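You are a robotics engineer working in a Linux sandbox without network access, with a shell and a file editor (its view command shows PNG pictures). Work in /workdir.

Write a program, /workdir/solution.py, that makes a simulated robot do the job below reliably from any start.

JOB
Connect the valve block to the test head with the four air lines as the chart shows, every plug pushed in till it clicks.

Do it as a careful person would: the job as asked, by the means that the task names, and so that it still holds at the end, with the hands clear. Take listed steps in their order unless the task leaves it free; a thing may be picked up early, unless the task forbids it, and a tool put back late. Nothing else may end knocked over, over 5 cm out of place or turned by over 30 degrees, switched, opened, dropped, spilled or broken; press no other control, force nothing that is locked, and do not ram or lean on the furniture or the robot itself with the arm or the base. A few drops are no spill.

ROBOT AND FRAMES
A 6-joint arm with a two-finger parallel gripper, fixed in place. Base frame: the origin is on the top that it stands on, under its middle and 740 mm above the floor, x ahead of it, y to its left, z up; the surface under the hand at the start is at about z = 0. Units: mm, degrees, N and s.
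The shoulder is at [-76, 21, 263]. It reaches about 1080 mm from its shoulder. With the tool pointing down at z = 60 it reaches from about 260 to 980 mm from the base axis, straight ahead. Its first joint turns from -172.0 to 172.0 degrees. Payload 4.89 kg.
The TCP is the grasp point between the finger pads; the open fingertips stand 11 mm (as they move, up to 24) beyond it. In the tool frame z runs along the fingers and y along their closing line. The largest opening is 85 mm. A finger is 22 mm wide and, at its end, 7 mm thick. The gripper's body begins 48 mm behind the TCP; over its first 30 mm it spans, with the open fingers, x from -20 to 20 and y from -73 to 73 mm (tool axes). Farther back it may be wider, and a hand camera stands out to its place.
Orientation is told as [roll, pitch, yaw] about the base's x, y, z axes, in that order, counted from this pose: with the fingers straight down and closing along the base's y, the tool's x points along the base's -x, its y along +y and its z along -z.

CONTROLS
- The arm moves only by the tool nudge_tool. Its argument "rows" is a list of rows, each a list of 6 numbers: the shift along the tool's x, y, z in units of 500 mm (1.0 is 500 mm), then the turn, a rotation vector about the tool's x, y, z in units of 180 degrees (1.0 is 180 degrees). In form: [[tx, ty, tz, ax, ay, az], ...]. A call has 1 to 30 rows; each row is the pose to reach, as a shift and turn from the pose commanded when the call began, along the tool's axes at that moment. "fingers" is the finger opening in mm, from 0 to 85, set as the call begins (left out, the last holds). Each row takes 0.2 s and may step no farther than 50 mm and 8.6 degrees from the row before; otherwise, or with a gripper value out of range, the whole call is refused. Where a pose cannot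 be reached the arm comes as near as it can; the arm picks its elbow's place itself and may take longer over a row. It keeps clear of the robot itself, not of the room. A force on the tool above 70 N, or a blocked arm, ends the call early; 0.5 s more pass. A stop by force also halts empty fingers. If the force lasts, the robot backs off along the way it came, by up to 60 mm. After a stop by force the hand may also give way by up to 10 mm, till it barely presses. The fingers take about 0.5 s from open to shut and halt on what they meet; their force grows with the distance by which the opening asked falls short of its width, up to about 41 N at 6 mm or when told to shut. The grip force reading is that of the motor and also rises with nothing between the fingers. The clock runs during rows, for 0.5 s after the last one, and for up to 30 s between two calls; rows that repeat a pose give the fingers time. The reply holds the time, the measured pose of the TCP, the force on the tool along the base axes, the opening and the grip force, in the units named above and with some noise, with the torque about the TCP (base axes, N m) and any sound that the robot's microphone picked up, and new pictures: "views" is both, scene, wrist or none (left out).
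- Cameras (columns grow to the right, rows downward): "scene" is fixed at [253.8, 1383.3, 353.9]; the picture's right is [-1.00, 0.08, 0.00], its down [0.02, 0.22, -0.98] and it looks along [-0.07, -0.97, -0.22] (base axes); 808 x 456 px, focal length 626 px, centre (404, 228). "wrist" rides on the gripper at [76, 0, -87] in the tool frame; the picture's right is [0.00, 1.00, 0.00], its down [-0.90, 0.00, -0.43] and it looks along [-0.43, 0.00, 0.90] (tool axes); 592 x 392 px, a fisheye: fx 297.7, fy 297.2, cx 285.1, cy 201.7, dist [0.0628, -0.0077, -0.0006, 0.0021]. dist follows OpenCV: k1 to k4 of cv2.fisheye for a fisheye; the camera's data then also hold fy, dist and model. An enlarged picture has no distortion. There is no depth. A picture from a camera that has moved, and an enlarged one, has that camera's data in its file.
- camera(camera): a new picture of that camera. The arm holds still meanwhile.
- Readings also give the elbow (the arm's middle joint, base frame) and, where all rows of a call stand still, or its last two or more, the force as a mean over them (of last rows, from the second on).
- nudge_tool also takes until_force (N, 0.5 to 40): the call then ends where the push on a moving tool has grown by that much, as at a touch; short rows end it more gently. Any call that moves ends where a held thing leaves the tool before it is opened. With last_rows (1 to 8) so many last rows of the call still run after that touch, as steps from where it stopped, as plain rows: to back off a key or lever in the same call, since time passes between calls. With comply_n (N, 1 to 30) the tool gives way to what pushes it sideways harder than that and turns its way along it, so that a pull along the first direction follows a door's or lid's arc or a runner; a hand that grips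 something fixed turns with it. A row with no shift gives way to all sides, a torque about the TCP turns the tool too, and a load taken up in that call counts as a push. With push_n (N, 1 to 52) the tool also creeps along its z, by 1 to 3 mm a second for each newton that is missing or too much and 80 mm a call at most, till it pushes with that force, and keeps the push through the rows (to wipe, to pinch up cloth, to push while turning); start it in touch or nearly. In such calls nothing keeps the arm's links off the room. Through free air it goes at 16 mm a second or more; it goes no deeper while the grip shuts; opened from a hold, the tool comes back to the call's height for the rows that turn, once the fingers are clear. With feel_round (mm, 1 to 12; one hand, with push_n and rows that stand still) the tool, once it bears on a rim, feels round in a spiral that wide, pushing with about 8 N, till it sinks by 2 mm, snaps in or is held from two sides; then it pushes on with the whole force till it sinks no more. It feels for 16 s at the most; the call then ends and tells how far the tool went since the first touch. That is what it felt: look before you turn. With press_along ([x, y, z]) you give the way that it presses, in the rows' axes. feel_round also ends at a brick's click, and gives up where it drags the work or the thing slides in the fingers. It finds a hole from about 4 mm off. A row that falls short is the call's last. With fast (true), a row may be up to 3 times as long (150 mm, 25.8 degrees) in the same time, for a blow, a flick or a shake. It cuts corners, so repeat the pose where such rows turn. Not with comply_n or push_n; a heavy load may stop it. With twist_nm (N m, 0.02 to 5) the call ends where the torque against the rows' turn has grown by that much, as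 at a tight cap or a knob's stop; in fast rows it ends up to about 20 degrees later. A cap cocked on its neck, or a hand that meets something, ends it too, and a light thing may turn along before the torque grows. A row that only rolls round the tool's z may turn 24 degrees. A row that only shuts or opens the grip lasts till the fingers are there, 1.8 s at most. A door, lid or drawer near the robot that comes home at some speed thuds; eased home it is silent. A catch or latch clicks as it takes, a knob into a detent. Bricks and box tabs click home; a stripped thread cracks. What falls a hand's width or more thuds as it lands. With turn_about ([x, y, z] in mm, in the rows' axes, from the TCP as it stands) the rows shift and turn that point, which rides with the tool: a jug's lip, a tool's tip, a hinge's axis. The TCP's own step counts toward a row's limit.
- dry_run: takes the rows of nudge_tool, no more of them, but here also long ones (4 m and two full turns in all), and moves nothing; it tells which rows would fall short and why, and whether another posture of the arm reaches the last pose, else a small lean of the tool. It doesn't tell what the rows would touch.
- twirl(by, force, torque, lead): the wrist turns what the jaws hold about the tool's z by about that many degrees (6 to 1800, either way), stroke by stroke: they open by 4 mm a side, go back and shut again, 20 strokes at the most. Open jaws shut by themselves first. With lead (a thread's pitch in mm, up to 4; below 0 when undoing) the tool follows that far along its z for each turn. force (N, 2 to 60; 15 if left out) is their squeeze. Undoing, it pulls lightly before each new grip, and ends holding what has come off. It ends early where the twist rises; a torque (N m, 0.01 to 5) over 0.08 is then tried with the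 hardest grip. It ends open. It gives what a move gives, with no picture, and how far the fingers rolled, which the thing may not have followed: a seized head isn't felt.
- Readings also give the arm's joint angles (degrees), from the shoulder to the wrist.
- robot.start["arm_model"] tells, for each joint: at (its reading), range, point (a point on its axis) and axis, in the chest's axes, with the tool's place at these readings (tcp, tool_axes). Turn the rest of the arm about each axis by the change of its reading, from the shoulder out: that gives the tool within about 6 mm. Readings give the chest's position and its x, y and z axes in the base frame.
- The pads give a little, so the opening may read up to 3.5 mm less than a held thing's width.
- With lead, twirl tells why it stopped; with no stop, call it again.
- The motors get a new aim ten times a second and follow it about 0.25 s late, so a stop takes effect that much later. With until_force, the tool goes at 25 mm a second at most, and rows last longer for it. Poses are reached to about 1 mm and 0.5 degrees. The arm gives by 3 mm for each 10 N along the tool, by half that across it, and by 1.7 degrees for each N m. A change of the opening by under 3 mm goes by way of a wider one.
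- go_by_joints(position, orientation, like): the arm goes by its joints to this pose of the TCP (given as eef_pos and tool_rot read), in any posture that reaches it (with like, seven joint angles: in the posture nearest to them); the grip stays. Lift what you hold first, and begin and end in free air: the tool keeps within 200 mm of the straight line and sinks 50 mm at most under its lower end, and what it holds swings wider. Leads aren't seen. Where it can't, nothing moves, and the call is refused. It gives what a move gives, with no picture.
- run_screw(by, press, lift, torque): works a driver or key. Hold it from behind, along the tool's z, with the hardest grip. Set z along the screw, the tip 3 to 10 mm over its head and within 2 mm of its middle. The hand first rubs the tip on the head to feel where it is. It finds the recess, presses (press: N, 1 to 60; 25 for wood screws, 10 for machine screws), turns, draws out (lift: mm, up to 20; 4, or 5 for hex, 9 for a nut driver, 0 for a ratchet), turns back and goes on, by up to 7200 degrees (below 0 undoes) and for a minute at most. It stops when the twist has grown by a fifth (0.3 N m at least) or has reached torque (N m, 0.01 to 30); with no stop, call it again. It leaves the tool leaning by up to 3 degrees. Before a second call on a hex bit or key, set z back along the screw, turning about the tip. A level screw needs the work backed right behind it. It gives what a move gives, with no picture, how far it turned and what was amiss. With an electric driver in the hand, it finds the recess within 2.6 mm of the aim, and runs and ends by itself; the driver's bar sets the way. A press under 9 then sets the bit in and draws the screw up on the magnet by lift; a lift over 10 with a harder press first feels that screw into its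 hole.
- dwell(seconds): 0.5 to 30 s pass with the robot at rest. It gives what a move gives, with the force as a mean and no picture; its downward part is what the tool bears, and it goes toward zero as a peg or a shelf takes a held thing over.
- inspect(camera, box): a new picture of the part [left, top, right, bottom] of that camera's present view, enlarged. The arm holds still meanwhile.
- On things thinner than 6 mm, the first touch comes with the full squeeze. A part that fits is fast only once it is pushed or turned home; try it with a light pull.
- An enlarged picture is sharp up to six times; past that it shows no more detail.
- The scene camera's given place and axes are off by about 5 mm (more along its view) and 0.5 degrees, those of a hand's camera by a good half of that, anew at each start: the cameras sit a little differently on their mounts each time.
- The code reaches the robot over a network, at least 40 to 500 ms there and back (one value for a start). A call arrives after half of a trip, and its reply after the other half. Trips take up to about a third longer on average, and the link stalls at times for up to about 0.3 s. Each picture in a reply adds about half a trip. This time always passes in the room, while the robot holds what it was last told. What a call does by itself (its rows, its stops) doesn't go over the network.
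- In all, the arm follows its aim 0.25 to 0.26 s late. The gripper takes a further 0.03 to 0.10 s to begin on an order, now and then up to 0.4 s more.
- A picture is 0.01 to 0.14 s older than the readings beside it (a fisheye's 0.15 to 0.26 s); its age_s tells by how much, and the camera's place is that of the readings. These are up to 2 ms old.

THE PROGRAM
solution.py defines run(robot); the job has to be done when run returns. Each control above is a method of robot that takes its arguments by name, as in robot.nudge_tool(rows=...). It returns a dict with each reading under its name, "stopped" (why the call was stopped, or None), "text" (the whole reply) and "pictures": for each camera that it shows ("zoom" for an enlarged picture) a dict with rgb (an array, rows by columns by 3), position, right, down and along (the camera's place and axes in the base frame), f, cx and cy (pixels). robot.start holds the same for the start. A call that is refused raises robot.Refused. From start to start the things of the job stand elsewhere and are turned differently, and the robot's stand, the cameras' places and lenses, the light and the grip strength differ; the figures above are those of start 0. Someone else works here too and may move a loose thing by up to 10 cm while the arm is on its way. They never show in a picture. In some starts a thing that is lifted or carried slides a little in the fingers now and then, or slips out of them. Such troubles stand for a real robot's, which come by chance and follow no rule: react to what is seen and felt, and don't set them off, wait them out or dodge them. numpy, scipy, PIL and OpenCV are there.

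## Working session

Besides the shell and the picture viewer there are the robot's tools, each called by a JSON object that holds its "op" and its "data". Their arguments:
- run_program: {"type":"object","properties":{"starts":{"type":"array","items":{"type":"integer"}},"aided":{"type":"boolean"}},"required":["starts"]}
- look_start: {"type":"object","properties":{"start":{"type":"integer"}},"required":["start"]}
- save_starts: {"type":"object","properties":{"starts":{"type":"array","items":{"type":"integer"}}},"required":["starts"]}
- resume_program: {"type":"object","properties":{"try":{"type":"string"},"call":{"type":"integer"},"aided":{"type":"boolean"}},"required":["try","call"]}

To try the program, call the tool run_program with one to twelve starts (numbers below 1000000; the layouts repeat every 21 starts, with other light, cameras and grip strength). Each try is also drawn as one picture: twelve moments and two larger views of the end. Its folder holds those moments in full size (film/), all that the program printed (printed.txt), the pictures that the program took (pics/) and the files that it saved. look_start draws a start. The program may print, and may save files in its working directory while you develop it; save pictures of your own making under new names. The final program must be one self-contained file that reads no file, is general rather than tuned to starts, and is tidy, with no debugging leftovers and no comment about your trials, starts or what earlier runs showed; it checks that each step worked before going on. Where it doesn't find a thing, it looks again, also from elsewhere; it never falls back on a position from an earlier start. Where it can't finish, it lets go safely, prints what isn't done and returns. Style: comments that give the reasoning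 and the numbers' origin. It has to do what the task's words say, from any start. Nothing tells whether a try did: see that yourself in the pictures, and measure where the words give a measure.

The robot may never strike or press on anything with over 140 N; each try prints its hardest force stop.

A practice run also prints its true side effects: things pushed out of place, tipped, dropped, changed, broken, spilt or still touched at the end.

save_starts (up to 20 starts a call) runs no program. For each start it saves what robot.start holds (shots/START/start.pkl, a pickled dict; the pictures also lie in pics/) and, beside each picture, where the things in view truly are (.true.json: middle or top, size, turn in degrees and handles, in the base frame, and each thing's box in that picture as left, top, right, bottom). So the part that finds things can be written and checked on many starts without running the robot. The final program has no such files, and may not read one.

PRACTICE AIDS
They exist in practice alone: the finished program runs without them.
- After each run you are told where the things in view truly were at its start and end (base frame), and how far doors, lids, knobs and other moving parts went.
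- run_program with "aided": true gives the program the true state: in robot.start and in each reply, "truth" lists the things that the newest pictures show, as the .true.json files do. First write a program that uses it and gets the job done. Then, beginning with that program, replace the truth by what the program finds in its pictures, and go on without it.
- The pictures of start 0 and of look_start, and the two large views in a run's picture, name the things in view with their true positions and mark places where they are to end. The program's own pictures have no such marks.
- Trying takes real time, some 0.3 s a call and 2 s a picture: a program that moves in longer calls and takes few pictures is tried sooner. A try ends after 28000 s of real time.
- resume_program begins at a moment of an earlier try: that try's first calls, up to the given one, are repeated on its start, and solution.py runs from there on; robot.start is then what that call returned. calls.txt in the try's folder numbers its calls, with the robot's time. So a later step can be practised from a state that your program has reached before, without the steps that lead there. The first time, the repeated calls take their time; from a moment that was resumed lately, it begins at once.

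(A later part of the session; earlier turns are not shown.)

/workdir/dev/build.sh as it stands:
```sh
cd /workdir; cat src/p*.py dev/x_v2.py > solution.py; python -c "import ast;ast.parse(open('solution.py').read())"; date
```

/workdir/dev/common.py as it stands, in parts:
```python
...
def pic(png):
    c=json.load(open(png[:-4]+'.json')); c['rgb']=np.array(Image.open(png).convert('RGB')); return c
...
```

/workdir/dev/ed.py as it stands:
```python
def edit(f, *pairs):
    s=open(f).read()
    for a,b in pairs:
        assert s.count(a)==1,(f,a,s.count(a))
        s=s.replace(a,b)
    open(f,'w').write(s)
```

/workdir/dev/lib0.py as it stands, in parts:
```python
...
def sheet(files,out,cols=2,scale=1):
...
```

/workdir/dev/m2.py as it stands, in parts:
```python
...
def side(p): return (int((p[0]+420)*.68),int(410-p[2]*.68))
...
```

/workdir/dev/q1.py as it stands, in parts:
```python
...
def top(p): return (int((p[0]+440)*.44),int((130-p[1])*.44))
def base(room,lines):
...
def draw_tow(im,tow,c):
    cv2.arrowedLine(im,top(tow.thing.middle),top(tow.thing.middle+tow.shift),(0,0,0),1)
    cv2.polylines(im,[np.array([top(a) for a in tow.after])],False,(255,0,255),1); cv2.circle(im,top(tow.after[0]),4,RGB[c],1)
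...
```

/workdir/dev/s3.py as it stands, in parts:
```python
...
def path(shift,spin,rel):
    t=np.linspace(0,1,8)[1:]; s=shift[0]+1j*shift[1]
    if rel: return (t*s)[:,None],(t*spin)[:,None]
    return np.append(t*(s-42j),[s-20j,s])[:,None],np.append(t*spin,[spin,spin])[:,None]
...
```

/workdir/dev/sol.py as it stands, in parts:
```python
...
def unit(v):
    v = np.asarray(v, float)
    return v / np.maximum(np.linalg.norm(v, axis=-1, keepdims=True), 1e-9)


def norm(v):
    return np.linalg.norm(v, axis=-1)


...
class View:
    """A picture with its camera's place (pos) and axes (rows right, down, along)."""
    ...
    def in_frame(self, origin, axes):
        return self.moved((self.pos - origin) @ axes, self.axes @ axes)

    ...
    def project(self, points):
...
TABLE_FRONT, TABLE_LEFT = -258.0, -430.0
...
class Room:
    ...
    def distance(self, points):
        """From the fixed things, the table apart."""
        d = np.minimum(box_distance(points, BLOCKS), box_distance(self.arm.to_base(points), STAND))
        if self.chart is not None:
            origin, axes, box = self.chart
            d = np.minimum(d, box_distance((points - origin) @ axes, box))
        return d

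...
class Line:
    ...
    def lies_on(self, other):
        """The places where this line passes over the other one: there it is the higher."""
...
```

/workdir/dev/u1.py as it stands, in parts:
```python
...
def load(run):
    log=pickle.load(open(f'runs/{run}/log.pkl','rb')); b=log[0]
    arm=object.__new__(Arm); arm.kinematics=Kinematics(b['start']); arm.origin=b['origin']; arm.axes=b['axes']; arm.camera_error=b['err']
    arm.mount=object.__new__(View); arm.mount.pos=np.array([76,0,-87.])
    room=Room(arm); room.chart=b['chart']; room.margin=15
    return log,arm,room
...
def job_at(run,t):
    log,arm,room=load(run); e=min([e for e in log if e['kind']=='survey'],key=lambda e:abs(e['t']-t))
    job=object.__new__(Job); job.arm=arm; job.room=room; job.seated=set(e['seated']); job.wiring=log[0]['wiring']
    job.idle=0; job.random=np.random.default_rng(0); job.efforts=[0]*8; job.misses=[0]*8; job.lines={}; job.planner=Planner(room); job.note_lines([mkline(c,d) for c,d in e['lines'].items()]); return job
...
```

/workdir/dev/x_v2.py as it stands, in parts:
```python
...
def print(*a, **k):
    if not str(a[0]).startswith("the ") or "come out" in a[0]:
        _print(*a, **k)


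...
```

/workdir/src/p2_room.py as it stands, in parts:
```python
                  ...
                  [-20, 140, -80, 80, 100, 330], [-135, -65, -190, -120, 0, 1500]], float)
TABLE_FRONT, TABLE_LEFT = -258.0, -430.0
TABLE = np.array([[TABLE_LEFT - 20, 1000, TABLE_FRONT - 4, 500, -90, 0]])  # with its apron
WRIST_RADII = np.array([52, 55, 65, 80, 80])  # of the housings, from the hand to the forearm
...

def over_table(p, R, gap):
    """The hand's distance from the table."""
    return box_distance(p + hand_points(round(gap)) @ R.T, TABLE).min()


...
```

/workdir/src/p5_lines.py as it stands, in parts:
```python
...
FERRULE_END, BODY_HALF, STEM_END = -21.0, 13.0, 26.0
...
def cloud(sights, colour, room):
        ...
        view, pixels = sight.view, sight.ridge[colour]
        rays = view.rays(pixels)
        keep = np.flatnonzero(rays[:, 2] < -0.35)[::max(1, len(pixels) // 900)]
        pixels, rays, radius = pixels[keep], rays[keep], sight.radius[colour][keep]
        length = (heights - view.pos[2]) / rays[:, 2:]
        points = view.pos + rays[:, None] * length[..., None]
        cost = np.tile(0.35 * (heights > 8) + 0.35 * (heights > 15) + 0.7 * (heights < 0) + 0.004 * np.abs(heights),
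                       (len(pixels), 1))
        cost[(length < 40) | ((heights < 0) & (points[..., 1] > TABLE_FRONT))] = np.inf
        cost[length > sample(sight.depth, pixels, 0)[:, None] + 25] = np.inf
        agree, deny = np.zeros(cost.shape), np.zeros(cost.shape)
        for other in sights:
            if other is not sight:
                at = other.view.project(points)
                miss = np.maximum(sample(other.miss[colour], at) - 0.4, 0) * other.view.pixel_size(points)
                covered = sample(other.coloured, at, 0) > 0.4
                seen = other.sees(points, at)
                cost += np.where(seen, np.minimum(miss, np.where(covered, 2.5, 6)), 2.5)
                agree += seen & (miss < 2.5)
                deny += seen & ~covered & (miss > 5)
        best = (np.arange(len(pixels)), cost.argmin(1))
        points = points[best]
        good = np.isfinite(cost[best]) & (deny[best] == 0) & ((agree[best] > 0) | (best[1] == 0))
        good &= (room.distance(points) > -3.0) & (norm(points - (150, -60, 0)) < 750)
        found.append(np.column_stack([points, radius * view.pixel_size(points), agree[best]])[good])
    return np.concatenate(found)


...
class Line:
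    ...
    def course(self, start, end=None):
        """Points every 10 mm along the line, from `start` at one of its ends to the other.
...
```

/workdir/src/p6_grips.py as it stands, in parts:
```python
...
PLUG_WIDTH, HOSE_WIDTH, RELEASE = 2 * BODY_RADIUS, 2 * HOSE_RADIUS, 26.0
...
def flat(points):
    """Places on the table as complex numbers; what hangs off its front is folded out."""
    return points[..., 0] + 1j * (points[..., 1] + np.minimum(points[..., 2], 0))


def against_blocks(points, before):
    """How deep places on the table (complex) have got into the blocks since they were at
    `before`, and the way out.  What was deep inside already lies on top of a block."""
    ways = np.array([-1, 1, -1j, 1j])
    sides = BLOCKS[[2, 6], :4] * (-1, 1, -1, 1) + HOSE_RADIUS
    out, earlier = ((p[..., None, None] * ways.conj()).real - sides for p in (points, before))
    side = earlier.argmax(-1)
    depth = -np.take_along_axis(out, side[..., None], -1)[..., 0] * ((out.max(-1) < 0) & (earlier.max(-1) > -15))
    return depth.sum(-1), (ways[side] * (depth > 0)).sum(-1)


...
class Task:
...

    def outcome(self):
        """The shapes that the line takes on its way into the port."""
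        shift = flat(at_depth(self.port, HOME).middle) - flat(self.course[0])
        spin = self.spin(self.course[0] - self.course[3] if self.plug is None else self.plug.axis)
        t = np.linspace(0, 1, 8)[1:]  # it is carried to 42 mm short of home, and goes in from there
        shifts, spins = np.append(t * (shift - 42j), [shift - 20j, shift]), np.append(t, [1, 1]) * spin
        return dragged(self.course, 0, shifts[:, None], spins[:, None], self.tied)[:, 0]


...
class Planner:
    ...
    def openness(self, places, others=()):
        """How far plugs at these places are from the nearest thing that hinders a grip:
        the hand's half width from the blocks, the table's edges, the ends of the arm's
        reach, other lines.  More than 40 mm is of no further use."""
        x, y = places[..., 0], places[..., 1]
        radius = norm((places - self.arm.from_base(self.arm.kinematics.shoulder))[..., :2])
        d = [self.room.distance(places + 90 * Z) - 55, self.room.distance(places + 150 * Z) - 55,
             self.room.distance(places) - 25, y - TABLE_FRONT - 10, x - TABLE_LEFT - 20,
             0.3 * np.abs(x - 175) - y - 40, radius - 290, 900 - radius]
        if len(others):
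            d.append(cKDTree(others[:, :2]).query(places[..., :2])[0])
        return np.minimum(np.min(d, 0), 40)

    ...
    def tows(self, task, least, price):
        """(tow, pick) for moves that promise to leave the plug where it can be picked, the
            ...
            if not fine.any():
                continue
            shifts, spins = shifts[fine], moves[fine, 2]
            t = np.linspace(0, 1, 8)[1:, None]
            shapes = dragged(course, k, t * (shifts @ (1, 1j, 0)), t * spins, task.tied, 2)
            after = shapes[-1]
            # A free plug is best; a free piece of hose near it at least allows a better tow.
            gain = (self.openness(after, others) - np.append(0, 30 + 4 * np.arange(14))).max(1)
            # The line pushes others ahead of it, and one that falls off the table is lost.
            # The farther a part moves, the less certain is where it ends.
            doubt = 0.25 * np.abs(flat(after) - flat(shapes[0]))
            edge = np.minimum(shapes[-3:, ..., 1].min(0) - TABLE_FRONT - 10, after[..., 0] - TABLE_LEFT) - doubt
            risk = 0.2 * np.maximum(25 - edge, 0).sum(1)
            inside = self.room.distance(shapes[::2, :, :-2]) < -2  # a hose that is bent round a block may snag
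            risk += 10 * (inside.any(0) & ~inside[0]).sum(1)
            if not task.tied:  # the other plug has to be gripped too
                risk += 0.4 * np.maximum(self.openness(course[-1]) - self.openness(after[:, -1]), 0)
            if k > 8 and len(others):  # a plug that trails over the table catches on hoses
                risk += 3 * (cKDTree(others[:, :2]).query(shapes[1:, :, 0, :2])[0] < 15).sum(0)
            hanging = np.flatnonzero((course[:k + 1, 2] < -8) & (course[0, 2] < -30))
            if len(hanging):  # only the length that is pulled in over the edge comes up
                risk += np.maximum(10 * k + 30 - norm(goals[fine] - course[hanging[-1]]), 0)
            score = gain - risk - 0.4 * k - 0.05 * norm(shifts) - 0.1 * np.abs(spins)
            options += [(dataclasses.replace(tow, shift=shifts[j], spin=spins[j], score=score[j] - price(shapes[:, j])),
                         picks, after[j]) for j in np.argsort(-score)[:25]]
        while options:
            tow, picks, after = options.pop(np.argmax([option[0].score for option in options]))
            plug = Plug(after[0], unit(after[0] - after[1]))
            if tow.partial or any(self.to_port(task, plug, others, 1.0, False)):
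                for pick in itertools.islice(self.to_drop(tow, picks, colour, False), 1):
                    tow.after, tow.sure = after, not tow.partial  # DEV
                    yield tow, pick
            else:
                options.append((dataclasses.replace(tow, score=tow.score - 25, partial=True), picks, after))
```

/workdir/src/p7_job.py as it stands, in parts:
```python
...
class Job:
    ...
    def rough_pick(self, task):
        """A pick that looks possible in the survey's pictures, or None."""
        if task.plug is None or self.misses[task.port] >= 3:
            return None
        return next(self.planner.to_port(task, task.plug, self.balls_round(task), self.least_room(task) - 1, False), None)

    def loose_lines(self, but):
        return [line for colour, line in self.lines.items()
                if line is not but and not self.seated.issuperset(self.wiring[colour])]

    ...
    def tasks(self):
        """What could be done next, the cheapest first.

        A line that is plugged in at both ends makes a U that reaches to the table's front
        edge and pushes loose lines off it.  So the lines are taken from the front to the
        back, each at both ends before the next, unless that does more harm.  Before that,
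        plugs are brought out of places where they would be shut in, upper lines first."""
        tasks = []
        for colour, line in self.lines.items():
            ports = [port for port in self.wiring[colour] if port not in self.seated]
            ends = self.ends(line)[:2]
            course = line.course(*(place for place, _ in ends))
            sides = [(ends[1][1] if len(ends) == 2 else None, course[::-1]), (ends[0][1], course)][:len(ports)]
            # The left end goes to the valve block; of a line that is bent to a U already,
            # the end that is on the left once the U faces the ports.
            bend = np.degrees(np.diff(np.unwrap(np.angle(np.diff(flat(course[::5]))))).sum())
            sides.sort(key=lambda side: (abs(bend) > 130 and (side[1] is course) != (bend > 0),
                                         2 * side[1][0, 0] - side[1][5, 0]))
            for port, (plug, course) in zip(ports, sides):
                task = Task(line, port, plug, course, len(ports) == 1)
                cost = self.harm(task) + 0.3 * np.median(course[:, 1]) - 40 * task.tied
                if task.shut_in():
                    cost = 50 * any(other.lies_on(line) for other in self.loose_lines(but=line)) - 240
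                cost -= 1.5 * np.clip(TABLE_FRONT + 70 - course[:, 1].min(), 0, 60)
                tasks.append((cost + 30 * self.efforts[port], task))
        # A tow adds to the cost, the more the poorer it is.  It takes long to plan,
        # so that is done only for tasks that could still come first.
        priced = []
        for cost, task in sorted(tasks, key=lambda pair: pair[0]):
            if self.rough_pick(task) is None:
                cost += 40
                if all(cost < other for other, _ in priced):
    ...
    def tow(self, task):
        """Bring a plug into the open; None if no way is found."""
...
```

```bash
cd /workdir && cat > dev/e1.py <<'E'
import sys; sys.path.insert(0,'dev')
from ed import edit
edit('src/p6_grips.py',
('''def against_blocks(points, before):''','''def bends(points):
    """The angles (radians) by which a line turns at each of its points."""
    return np.diff(np.unwrap(np.angle(np.diff(flat(points)))))


def coil(course):
    """By how many degrees a line turns to the left in all; 0 if it is less than a U."""
    total = np.degrees(bends(course[::5]).sum())
    return total * (abs(total) > 130)


def against_blocks(points, before):'''),
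('''    def outcome(self):
''','''    def slipping(self):
        """Whether the line hangs off the table with nothing but friction to hold it."""
        return not self.tied and self.course[:, 2].min() < -20

    def wound(self):
        """Whether the line is loose and bent to a U.  It springs open at a touch then."""
        return not self.tied and coil(self.course) != 0

    def outcome(self):
'''),
('''            if not task.tied:  # the other plug has to be gripped too
                risk += 0.4 * np.maximum(self.openness(course[-1]) - self.openness(after[:, -1]), 0)
''','''            if course[0, 1] < 0:  # a stem that is driven against a block's face sticks there
                tips = shapes[:, :, 0] + STEM_END * unit(shapes[:, :, 0] - shapes[:, :, 1])
                risk += 2 * np.maximum(-self.room.distance(tips + 10 * Z) - 5, 0).max(0)
            if not task.tied:  # the other plug has to be gripped too, and the line shouldn't be left wound up
                risk += 0.4 * np.maximum(self.openness(course[-1]) - self.openness(after[:, -1]), 0)
                risk += 80 * np.maximum((bends(after) ** 2).sum(1) - 0.5, 0)
'''))
edit('src/p7_job.py',
('''            bend = np.degrees(np.diff(np.unwrap(np.angle(np.diff(flat(course[::5]))))).sum())
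            sides.sort(key=lambda side: (abs(bend) > 130 and (side[1] is course) != (bend > 0),
                                         2 * side[1][0, 0] - side[1][5, 0]))
''','''            sides.sort(key=lambda side: (coil(side[1]) < 0, 2 * side[1][0, 0] - side[1][5, 0]))
'''),
('''                cost -= 1.5 * np.clip(''','''                if task.slipping():
                    cost = -500
                cost -= 150 * task.wound() + 1.5 * np.clip('''),
('''        plugs are brought out of places where they would be shut in, upper lines first."""''',
'''        plugs are brought out of places where they would be shut in, upper lines first.
        Most urgent is a line that could fall, by sliding or by springing open."""'''))
edit('src/p5_lines.py',
('''((agree[best] > 0) | (best[1] == 0))
''','''((agree[best] > 0) | (best[1] == 0))
        good &= (agree[best] > 0) | (points[:, 1] > TABLE_FRONT - 10)
'''))
E
python dev/e1.py && cat > dev/v2.py <<'E'
from u1 import *
from q1 import base,draw_tow,top
np.set_printoptions(precision=0,suppress=True,linewidth=170)
ims=[]
for run,t in (('033_start38',58),('034_start17',53),('028_start38',58),('034_start17',112),('034_start38',118),('034_start38',162),('034_start38',209),('033_start38',130),('033_start38',233),('033_start38',285),('028_start38',504),('028_start29',244)):
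    job=job_at(run,t); T=job.tasks(); im=base(job.room,job.lines)
    print(run,t,[(x.line.colour[0]+str(x.port),round(c)) for c,x in sorted(job.dev_costs,key=lambda p:p[0])][:5])
    task=T[0]
    if job.rough_pick(task): print('    connect',task.course[0]); cv2.circle(im,top(task.course[0]),12,(0,0,0))
    seen=set()
    for tw,_ in itertools.islice(job.tows(task),40):
        key=tuple(tw.thing.middle.round())
        if not seen: draw_tow(im,tw,task.line.colour)
        if key not in seen: seen.add(key); print('   ',tw.thing.middle,tw.shift,tw.spin,round(tw.score),tw.partial)
    ims.append(im)
sheet(ims,'dev/a.png',3)
E
python dev/v2.py
```

```text
033_start38 58 [('y4', -199), ('r3', -29), ('r5', -3), ('b6', 139), ('b0', 160)]
    [178.  58.  75.] [  90. -156.    0.] -60 5 False
    [100. -86.  45.] [ 96. -80.   0.] -60 -2 False
    [  71. -110.   30.] [ -8. -44.   0.] -60 -8 False
034_start17 53 [('y4', -195), ('r3', -27), ('r5', -3), ('b0', 153), ('b6', 157)]
    [178.  56.  75.] [  90. -156.    0.] -60 3 False
    [  72. -110.   30.] [ -8. -44.   0.] -60 -8 False
    [101. -85.  45.] [-23. -39.   0.] -60 -8 False
028_start38 58 [('y4', -198), ('r3', -28), ('r5', -2), ('b0', 154), ('b6', 155)]
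    [178.  57.  75.] [  90. -156.    0.] -30 5 False
    [102. -83.  46.] [ 96. -80.   0.] -60 -1 False
    [  74. -109.   31.] [ -8. -44.   0.] -60 -7 False
034_start17 112 [('r3', -208), ('y4', 46), ('r5', 94), ('b6', 130), ('y1', 134)]
    [ 273. -143.    7.] [ 23. -39.   0.] 60 -27 False
    [ 334. -184.    4.] [42. 15.  0.] 60 -31 False
    [ 302. -171.    4.] [-34.  29.   0.] 60 -34 False
034_start38 118 [('r3', -184), ('y4', 26), ('b6', 117), ('b0', 206), ('y1', 250)]
    [ 317. -177.    4.] [-34.  29.   0.] 60 -38 False
    [ 355. -183.    4.] [80.  0.  0.] 30 -53 False
    [ 280. -159.    7.] [-42. -15.   0.] 60 -56 False
034_start38 162 [('r3', -201), ('r5', 74), ('y4', 177), ('b6', 185), ('y1', 258)]
    [ 284. -181.    4.] [75. 27.  0.] 60 -29 False
    [ 247. -122.    8.] [-34. -29.   0.] 60 -50 False
    [ 248. -162.    7.] [ 42. -15.   0.] 60 -53 False
034_start38 209 [('r3', -271), ('y4', 1), ('y1', 79), ('r5', 84), ('b6', 155)]
    [294. -77.   9.] [-96. -80.   0.] 30 -1 False
    [ 286. -136.    8.] [-42. -15.   0.] 60 -18 False
    [ 296. -176.    4.] [-42.  15.   0.] 60 -24 False
033_start38 130 [('r5', -590), ('r3', -211), ('y4', -21), ('y1', 102), ('b6', 177)]
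    connect [329. -34.   7.]
    [  93. -295.  -62.] [-125.  217.    0.] -60 -126 True
    [ 101. -284.  -37.] [-245.  206.    0.] -60 -135 False
033_start38 233 [('y1', -439), ('y4', -360), ('r5', -150), ('b0', 160), ('b6', 278)]
    [ -82. -228.   11.] [-43. 246.   0.] -30 -36 False
    [-104. -256.    2.] [-56. 315.   0.] 0 -44 False
    [ -56. -198.   14.] [301. 109.   0.] -60 -64 False
    [ -25. -169.   17.] [235.  86.   0.] -60 -81 False
033_start38 285 [('y4', -590), ('y1', -314), ('b6', 262), ('b0', 315), ('r5', 345)]
    connect [ 216. -123.   12.]
    [  32. -202.   14.] [301. 109.   0.] -60 -85 False
    [ -65. -282.  -33.] [-56. 315.   0.] 30 -121 True
    [ 131. -151.   15.] [250.   0.   0.] -60 -141 False
    [ 216. -123.   12.] [320.   0.   0.] -60 -156 False
028_start38 504 [('y4', -5), ('y1', 7), ('r3', 90), ('g7', 203), ('g2', 242)]
    [ 361. -280.  -25.] [125. 217.   0.] 60 -253 False
    [ 349. -256.    1.] [245. 206.   0.] 60 -298 True
    [ 331. -229.   25.] [192. 161.   0.] 60 -416 True
    [ 313. -194.   32.] [-138.  116.    0.] 60 -455 False
028_start29 244 [('y4', -590), ('y1', -522), ('g7', -150), ('g2', 72)]
    connect [ 380. -304.  -26.]
    [ 380. -304.  -26.] [-31. 177.   0.] 0 31 False
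    [ 365. -264.   -1.] [-22. 123.   0.] 0 30 False
    [ 350. -226.   13.] [ 22. 123.   0.] 0 28 False
    [ 309. -161.   29.] [-61.  51.   0.] 60 22 False
```

View /workdir/dev/a.png

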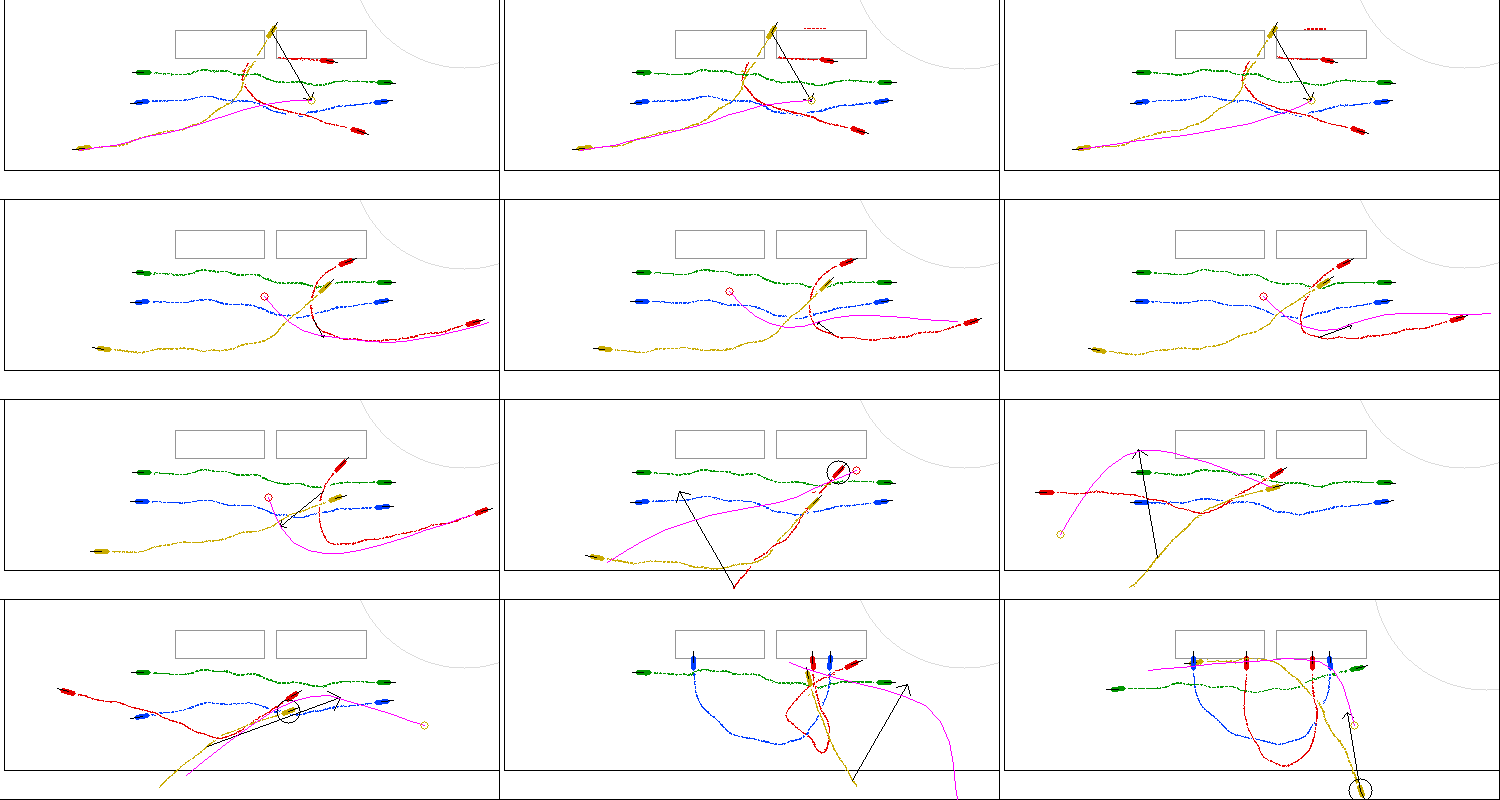

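```bash
cd /workdir && cat > dev/e1.py <<'E'
import sys; sys.path.insert(0,'dev')
from ed import edit
edit('src/p6_grips.py',
('''            # The line pushes others ahead of it,''','''            if task.wound():  # it is enough to draw it straight, and by its plug, which then can't fly off
                gain = np.where(tow.width == PLUG_WIDTH, 90, gain)
            # The line pushes others ahead of it,'''),
('''            if tow.partial or any(''','''            if tow.partial or task.wound() or any('''))
edit('src/p7_job.py',
('''                    cost = 50 * any(other.lies_on(line) for other in self.loose_lines(but=line)) - 240
''','''                    under = any(other.lies_on(line) for other in self.loose_lines(but=line))
                    cost = -400 if task.wound() else -190 if under else -240
'''),
('''cost -= 150 * task.wound() + 1.5 * np.clip(''','''cost -= 1.5 * np.clip('''))
E
python dev/e1.py && sed -i "s/,('033_start38',130).*244)):/):/" dev/v2.py && python dev/v2.py
```

```text
033_start38 58 [('r3', -327), ('y4', -229), ('b6', 139), ('r5', 147), ('b0', 160)]
    [ 373. -167.    7.] [-42. -15.   0.] 30 4 False
    [131. -84.  29.] [ -8. -44.   0.] -30 -91 False
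    [ 330. -156.    4.] [-75. -27.   0.] 30 -107 False
034_start17 53 [('r3', -326), ('y4', -229), ('r5', 147), ('b0', 153), ('b6', 157)]
    [ 373. -167.    7.] [-42. -15.   0.] 30 3 False
    [133. -86.  27.] [ -8. -44.   0.] -30 -92 False
    [ 162. -106.   13.] [ 14. -79.   0.] 0 -94 False
028_start38 58 [('r3', -326), ('y4', -229), ('r5', 148), ('b0', 154), ('b6', 155)]
    [ 373. -167.    7.] [-42. -15.   0.] 30 3 False
    [132. -84.  29.] [ -8. -44.   0.] -30 -91 False
    [ 293. -146.    7.] [-75. -27.   0.] 30 -108 False
034_start17 112 [('r3', -363), ('y4', 46), ('b6', 130), ('y1', 134), ('b0', 240)]
    [ 635. -149.    7.] [61. 51.  0.] 0 25 False
    [ 273. -143.    7.] [ 23. -39.   0.] 60 -27 False
    [ 302. -171.    4.] [42. 15.  0.] 60 -30 False
    [ 334. -184.    4.] [42. 15.  0.] 60 -31 False
034_start38 118 [('r3', -360), ('y4', 26), ('b6', 117), ('b0', 206), ('y1', 250)]
    [ 630. -147.    7.] [61. 51.  0.] 0 24 False
    [ 317. -177.    4.] [-34.  29.   0.] 60 -38 False
    [ 280. -159.    7.] [117.  43.   0.] 0 -39 False
    [ 355. -183.    4.] [75. 27.  0.] 60 -43 False
034_start38 162 [('r3', -360), ('y4', 177), ('b6', 185), ('r5', 224), ('y1', 258)]
    [ 599. -140.    7.] [80.  0.  0.] -30 25 False
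    [ 284. -181.    4.] [75. 27.  0.] 60 -29 False
    [ 247. -122.    8.] [-34. -29.   0.] 60 -50 False
    [ 248. -162.    7.] [80.  0.  0.] 60 -52 False
034_start38 209 [('r3', -374), ('y4', 1), ('y1', 79), ('b6', 155), ('r5', 234)]
    [ 654. -124.    8.] [ 23. -39.   0.] 0 41 False
    [294. -77.   9.] [-96. -80.   0.] 30 -1 False
    [ 296. -176.    4.] [45.  0.  0.] 60 -9 False
    [ 286. -136.    8.] [ 34. -29.   0.] 60 -12 False
```

View /workdir/dev/a.png

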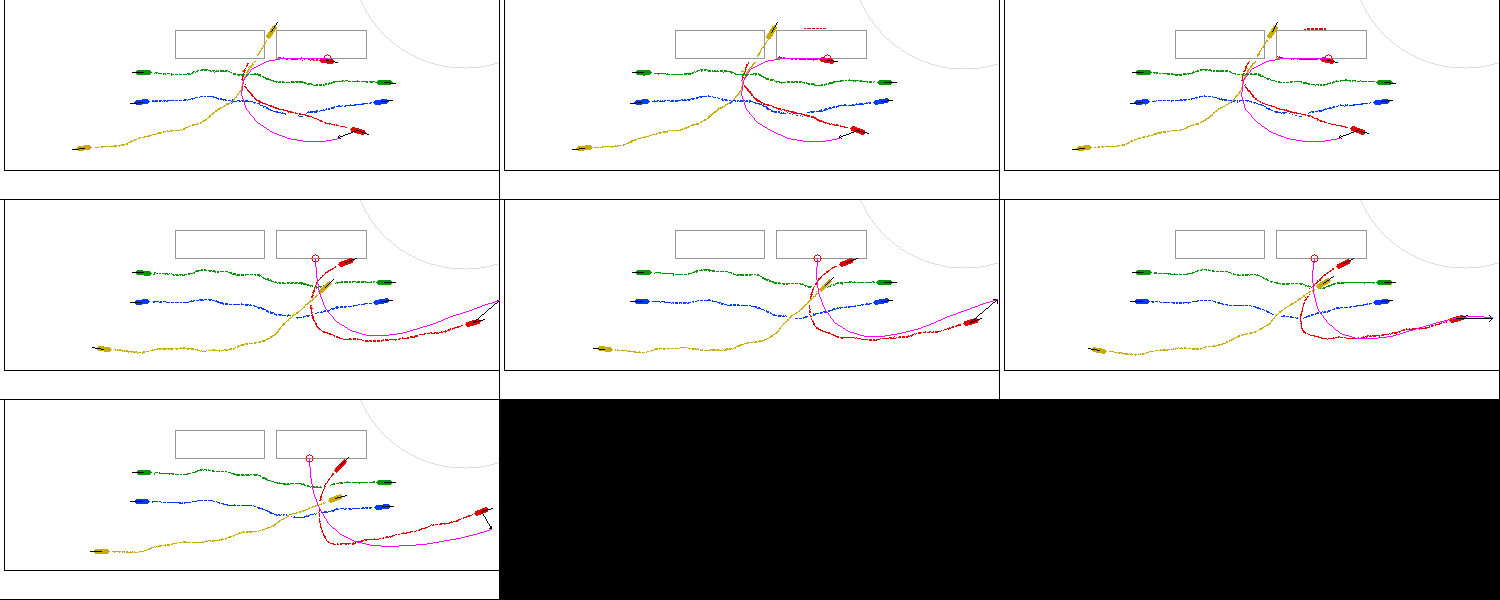

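```bash
cd /workdir && cat > dev/e1.py <<'E'
import sys; sys.path.insert(0,'dev')
from ed import edit
edit('src/p6_grips.py',
('''            if task.wound():  # it is enough to draw it straight, and by its plug, which then can't fly off
                gain = np.where(tow.width == PLUG_WIDTH, 90, gain)
''','''            if task.wound() and tow.width == PLUG_WIDTH:  # it is enough to draw its ends apart
                span = np.minimum(norm(after[:, -1] - after[:, 0]), 0.8 * LINE_LENGTH)
                gain = 0.5 * (span - norm(course[-1] - course[0]))
'''),
('''            if not task.tied:  # the other plug has to be gripped too, and the line shouldn't be left wound up
''','''            if not task.tied:  # the other plug has to be gripped too
'''),
('''                risk += 80 * np.maximum((bends(after) ** 2).sum(1) - 0.5, 0)
''',''),
('''def bends(points):
    """The angles (radians) by which a line turns at each of its points."""
    return np.diff(np.unwrap(np.angle(np.diff(flat(points)))))


''',''),
('''    total = np.degrees(bends(course[::5]).sum())
''','''    headings = np.degrees(np.unwrap(np.angle(np.diff(flat(course[::5])))))
    total = headings[-1] - headings[0]
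'''))
E
python dev/e1.py && python dev/v2.py && cp dev/a.png dev/b.png && cat > dev/v4.py <<'E'
from u1 import *
ims=[]
for run in ('033_start38','033_start36','033_start40','033_start28'):
    log,arm,room=load(run); v=View(pic(f'runs/{run}/pics/000_scene.png')).in_frame(arm.origin,arm.axes); im=v.rgb.copy()
    for x in range(-500,1300,100):
        for y in (-258,0,250):
            u=v.project(np.array([x,y,0.])).round().astype(int); cv2.circle(im,tuple(map(int,u)),2,(255,0,255),-1)
            if y==-258: cv2.putText(im,str(x//100),(int(u[0])-4,int(u[1])+14),0,.4,(255,0,0))
    ims.append(im)
sheet(ims,'dev/a.png',2)
E
python dev/v4.py
```

```text
033_start38 58 [('r3', -360), ('y4', -229), ('b6', 139), ('r5', 147), ('b0', 160)]
    [ 373. -167.    7.] [320.   0.   0.] -30 24 False
    [131. -84.  29.] [-23. -39.   0.] 0 -41 False
034_start17 53 [('r3', -360), ('y4', -229), ('r5', 147), ('b0', 153), ('b6', 157)]
    [ 373. -167.    7.] [320.   0.   0.] -30 24 False
    [133. -86.  27.] [-23. -39.   0.] 0 -42 False
    [ 162. -106.   13.] [-23. -39.   0.] 0 -44 False
028_start38 58 [('r3', -360), ('y4', -229), ('r5', 148), ('b0', 154), ('b6', 155)]
    [ 373. -167.    7.] [320.   0.   0.] -30 25 False
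    [132. -84.  29.] [-23. -39.   0.] 0 -42 False
034_start17 112 [('r3', -318), ('y4', 46), ('b6', 130), ('y1', 134), ('b0', 240)]
    [ 635. -149.    7.] [34. 29.  0.] -60 -2 False
    [ 273. -143.    7.] [ 23. -39.   0.] 60 -27 False
    [ 334. -184.    4.] [42. 15.  0.] 60 -30 False
    [ 302. -171.    4.] [42. 15.  0.] 60 -30 False
034_start38 118 [('r3', -318), ('y4', 26), ('b6', 117), ('b0', 206), ('y1', 250)]
    [ 630. -147.    7.] [42. 15.  0.] -60 -1 False
    [ 280. -159.    7.] [34. 29.  0.] -30 -32 False
    [ 317. -177.    4.] [-34.  29.   0.] 60 -38 False
034_start38 162 [('r3', -347), ('y4', 177), ('b6', 185), ('r5', 224), ('y1', 258)]
    [ 599. -140.    7.] [75. 27.  0.] -60 13 False
    [ 284. -181.    4.] [75. 27.  0.] 60 -29 False
    [ 247. -122.    8.] [-23. -39.   0.] 0 -32 False
    [ 248. -162.    7.] [-42.  15.   0.] 0 -41 False
034_start38 209 [('r3', -335), ('y4', 1), ('y1', 79), ('b6', 155), ('r5', 234)]
    [ 654. -124.    8.] [ 23. -39.   0.] 0 1 False
    [294. -77.   9.] [-96. -80.   0.] 30 -1 False
    [ 296. -176.    4.] [45.  0.  0.] 60 -9 False
    [ 286. -136.    8.] [ 34. -29.   0.] 60 -12 False
```

View /workdir/dev/b.png

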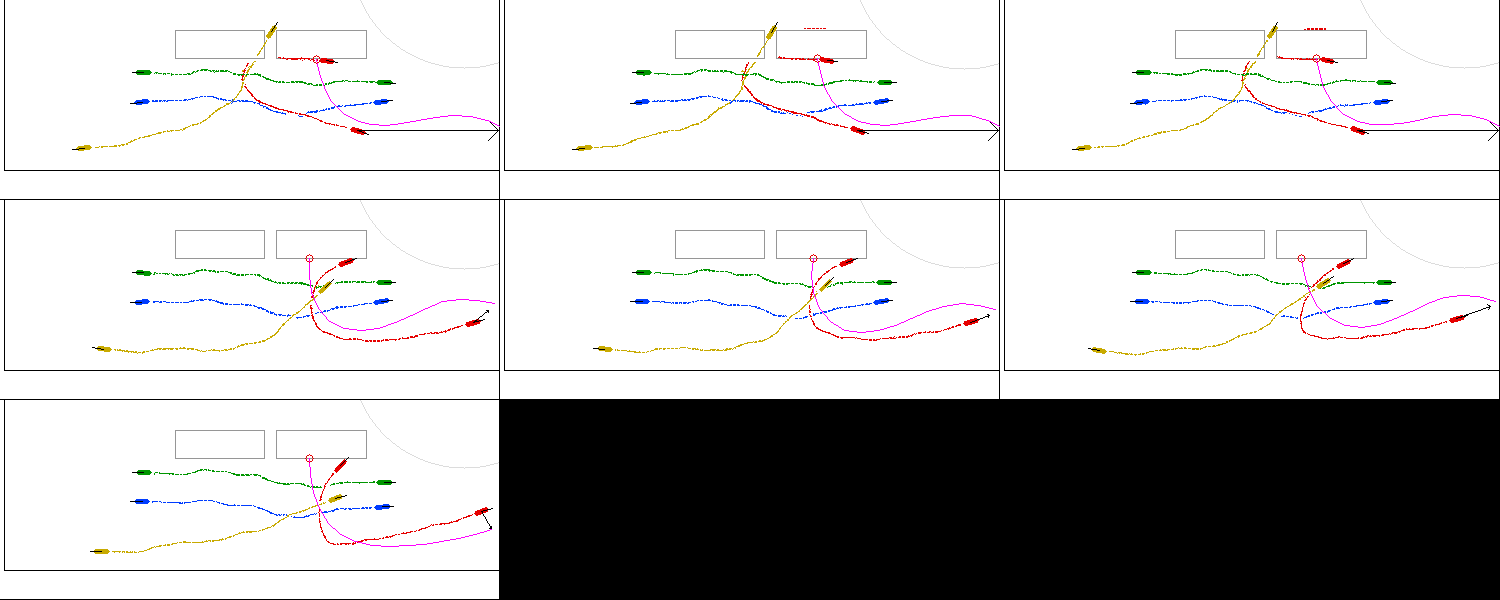

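View /workdir/dev/a.png

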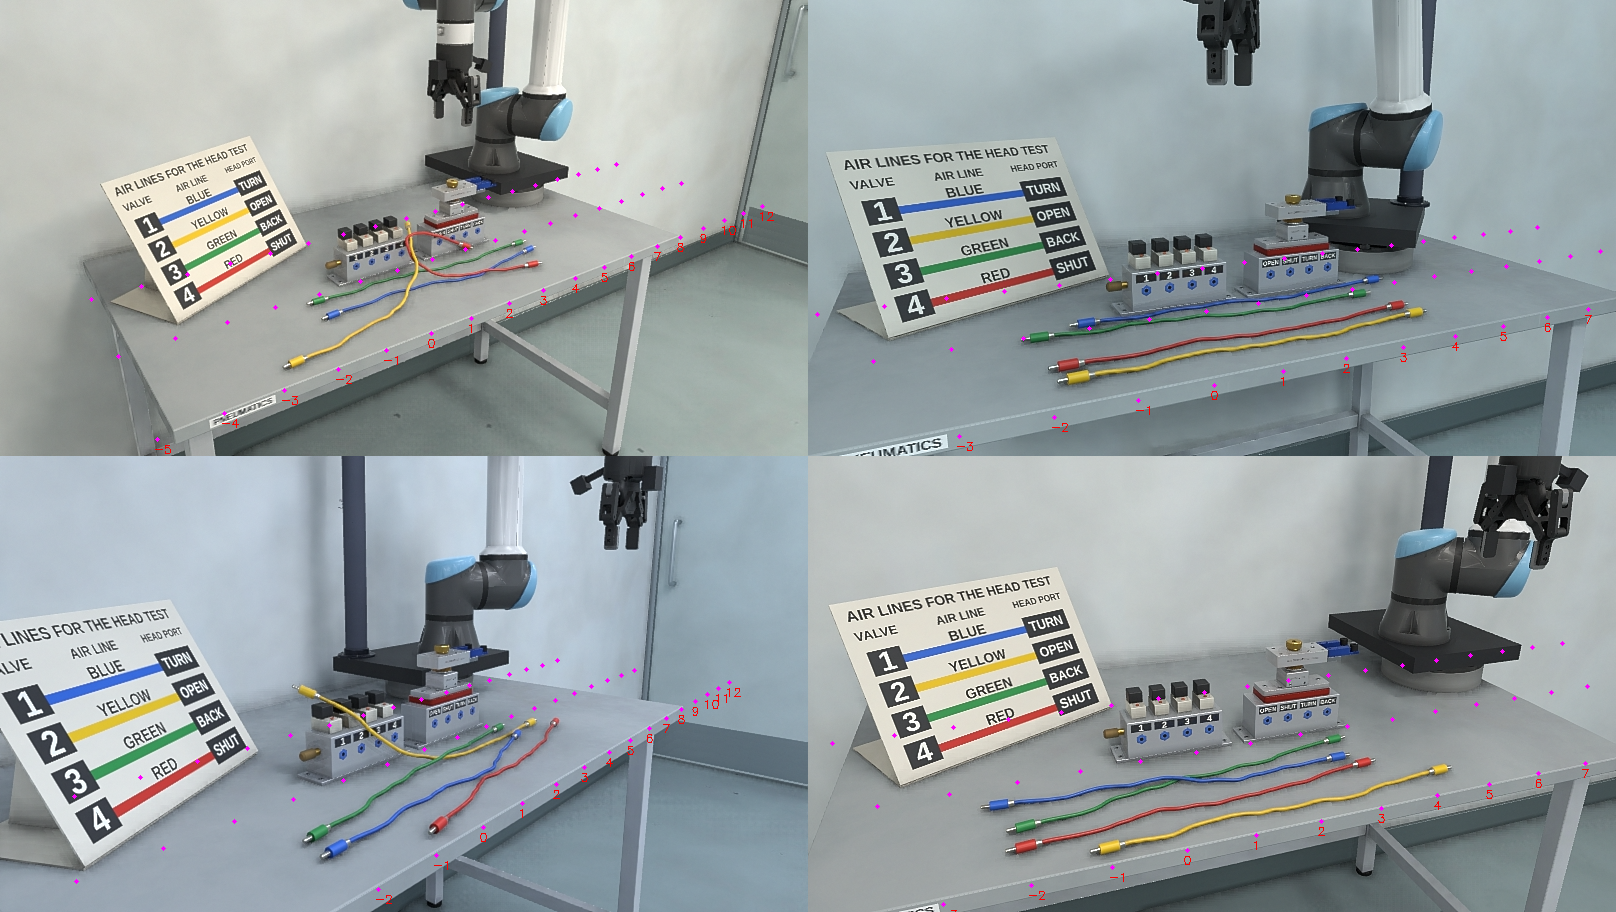

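```bash
cd /workdir && cat > dev/e1.py <<'E'
import sys; sys.path.insert(0,'dev')
from ed import edit
edit('src/p2_room.py',
('''TABLE_FRONT, TABLE_LEFT = -258.0, -430.0
TABLE = np.array([[TABLE_LEFT - 20, 1000, TABLE_FRONT - 4, 500, -90, 0]])''','''TABLE_FRONT, TABLE_LEFT, TABLE_RIGHT = -258.0, -430.0, 760.0
TABLE = np.array([[TABLE_LEFT - 20, TABLE_RIGHT + 40, TABLE_FRONT - 4, 500, -90, 0]])'''),
('''def over_table(p, R, gap):''','''def from_edge(places):
    """How far places are inside the table's open edges."""
    x, y = places[..., 0], places[..., 1]
    return np.minimum(y - TABLE_FRONT, np.minimum(x - TABLE_LEFT, TABLE_RIGHT - x))


def over_table(p, R, gap):'''))
edit('src/p6_grips.py',
('''y - TABLE_FRONT - 10, x - TABLE_LEFT - 20,''','''from_edge(places) - 10,'''),
('''edge = np.minimum(shapes[-3:, ..., 1].min(0) - TABLE_FRONT - 10, after[..., 0] - TABLE_LEFT) - doubt''','''edge = from_edge(shapes[-3:]).min(0) - 10 - doubt'''))
edit('src/p5_lines.py',
('''(points[..., 1] > TABLE_FRONT))] = np.inf''','''(from_edge(points) > 0))] = np.inf'''),
('''(points[:, 1] > TABLE_FRONT - 10)''','''(from_edge(points) > -10)'''))
E
python dev/e1.py && grep -n "TABLE_" src/*.py | cut -c1-170; python dev/v2.py | head -12; sh dev/build.sh
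```

```text
src/p2_room.py:16:TABLE_FRONT, TABLE_LEFT, TABLE_RIGHT = -258.0, -430.0, 760.0
src/p2_room.py:17:TABLE = np.array([[TABLE_LEFT - 20, TABLE_RIGHT + 40, TABLE_FRONT - 4, 500, -90, 0]])  # with its apron
src/p2_room.py:58:    return np.minimum(y - TABLE_FRONT, np.minimum(x - TABLE_LEFT, TABLE_RIGHT - x))
src/p5_lines.py:153:        if abs(self.middle[2] - BODY_RADIUS) > 3 or self.middle[1] < TABLE_FRONT:
src/p5_lines.py:289:        if place[2] < HOSE_RADIUS + 2.5 and abs(axes[0, 2]) < 0.25 and place[1] > TABLE_FRONT:
src/p6_grips.py:354:            fine = (self.openness(goals) > -10) & (goals[:, 1] > np.clip(course[k, 1], TABLE_FRONT + 30, TABLE_FRONT + 70))
src/p7_job.py:159:            push = 0.2 * (lying[pushed, 1] - after[pushed]) + 2 * np.maximum(TABLE_FRONT + 90 - after[pushed], 0)
src/p7_job.py:179:            room = min(task.course[:, 1].min(), TABLE_FRONT + 50)
src/p7_job.py:212:                cost -= 1.5 * np.clip(TABLE_FRONT + 70 - course[:, 1].min(), 0, 60)
033_start38 58 [('r3', -351), ('y4', -229), ('b6', 139), ('r5', 147), ('b0', 160)]
    [ 373. -167.    7.] [320.   0.   0.] -30 15 False
    [131. -84.  29.] [-23. -39.   0.] 0 -41 False
034_start17 53 [('r3', -348), ('y4', -229), ('r5', 147), ('b0', 153), ('b6', 157)]
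    [ 373. -167.    7.] [320.   0.   0.] -30 14 False
    [133. -86.  27.] [-23. -39.   0.] 0 -42 False
    [ 162. -106.   13.] [-23. -39.   0.] 0 -44 False
028_start38 58 [('r3', -351), ('y4', -229), ('r5', 148), ('b0', 154), ('b6', 155)]
    [ 373. -167.    7.] [320.   0.   0.] -30 15 False
    [132. -84.  29.] [-23. -39.   0.] 0 -42 False
034_start17 112 [('r3', -318), ('y4', 46), ('b6', 130), ('y1', 134), ('b0', 240)]
    [ 635. -149.    7.] [34. 29.  0.] -60 -2 False
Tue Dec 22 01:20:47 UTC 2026
```

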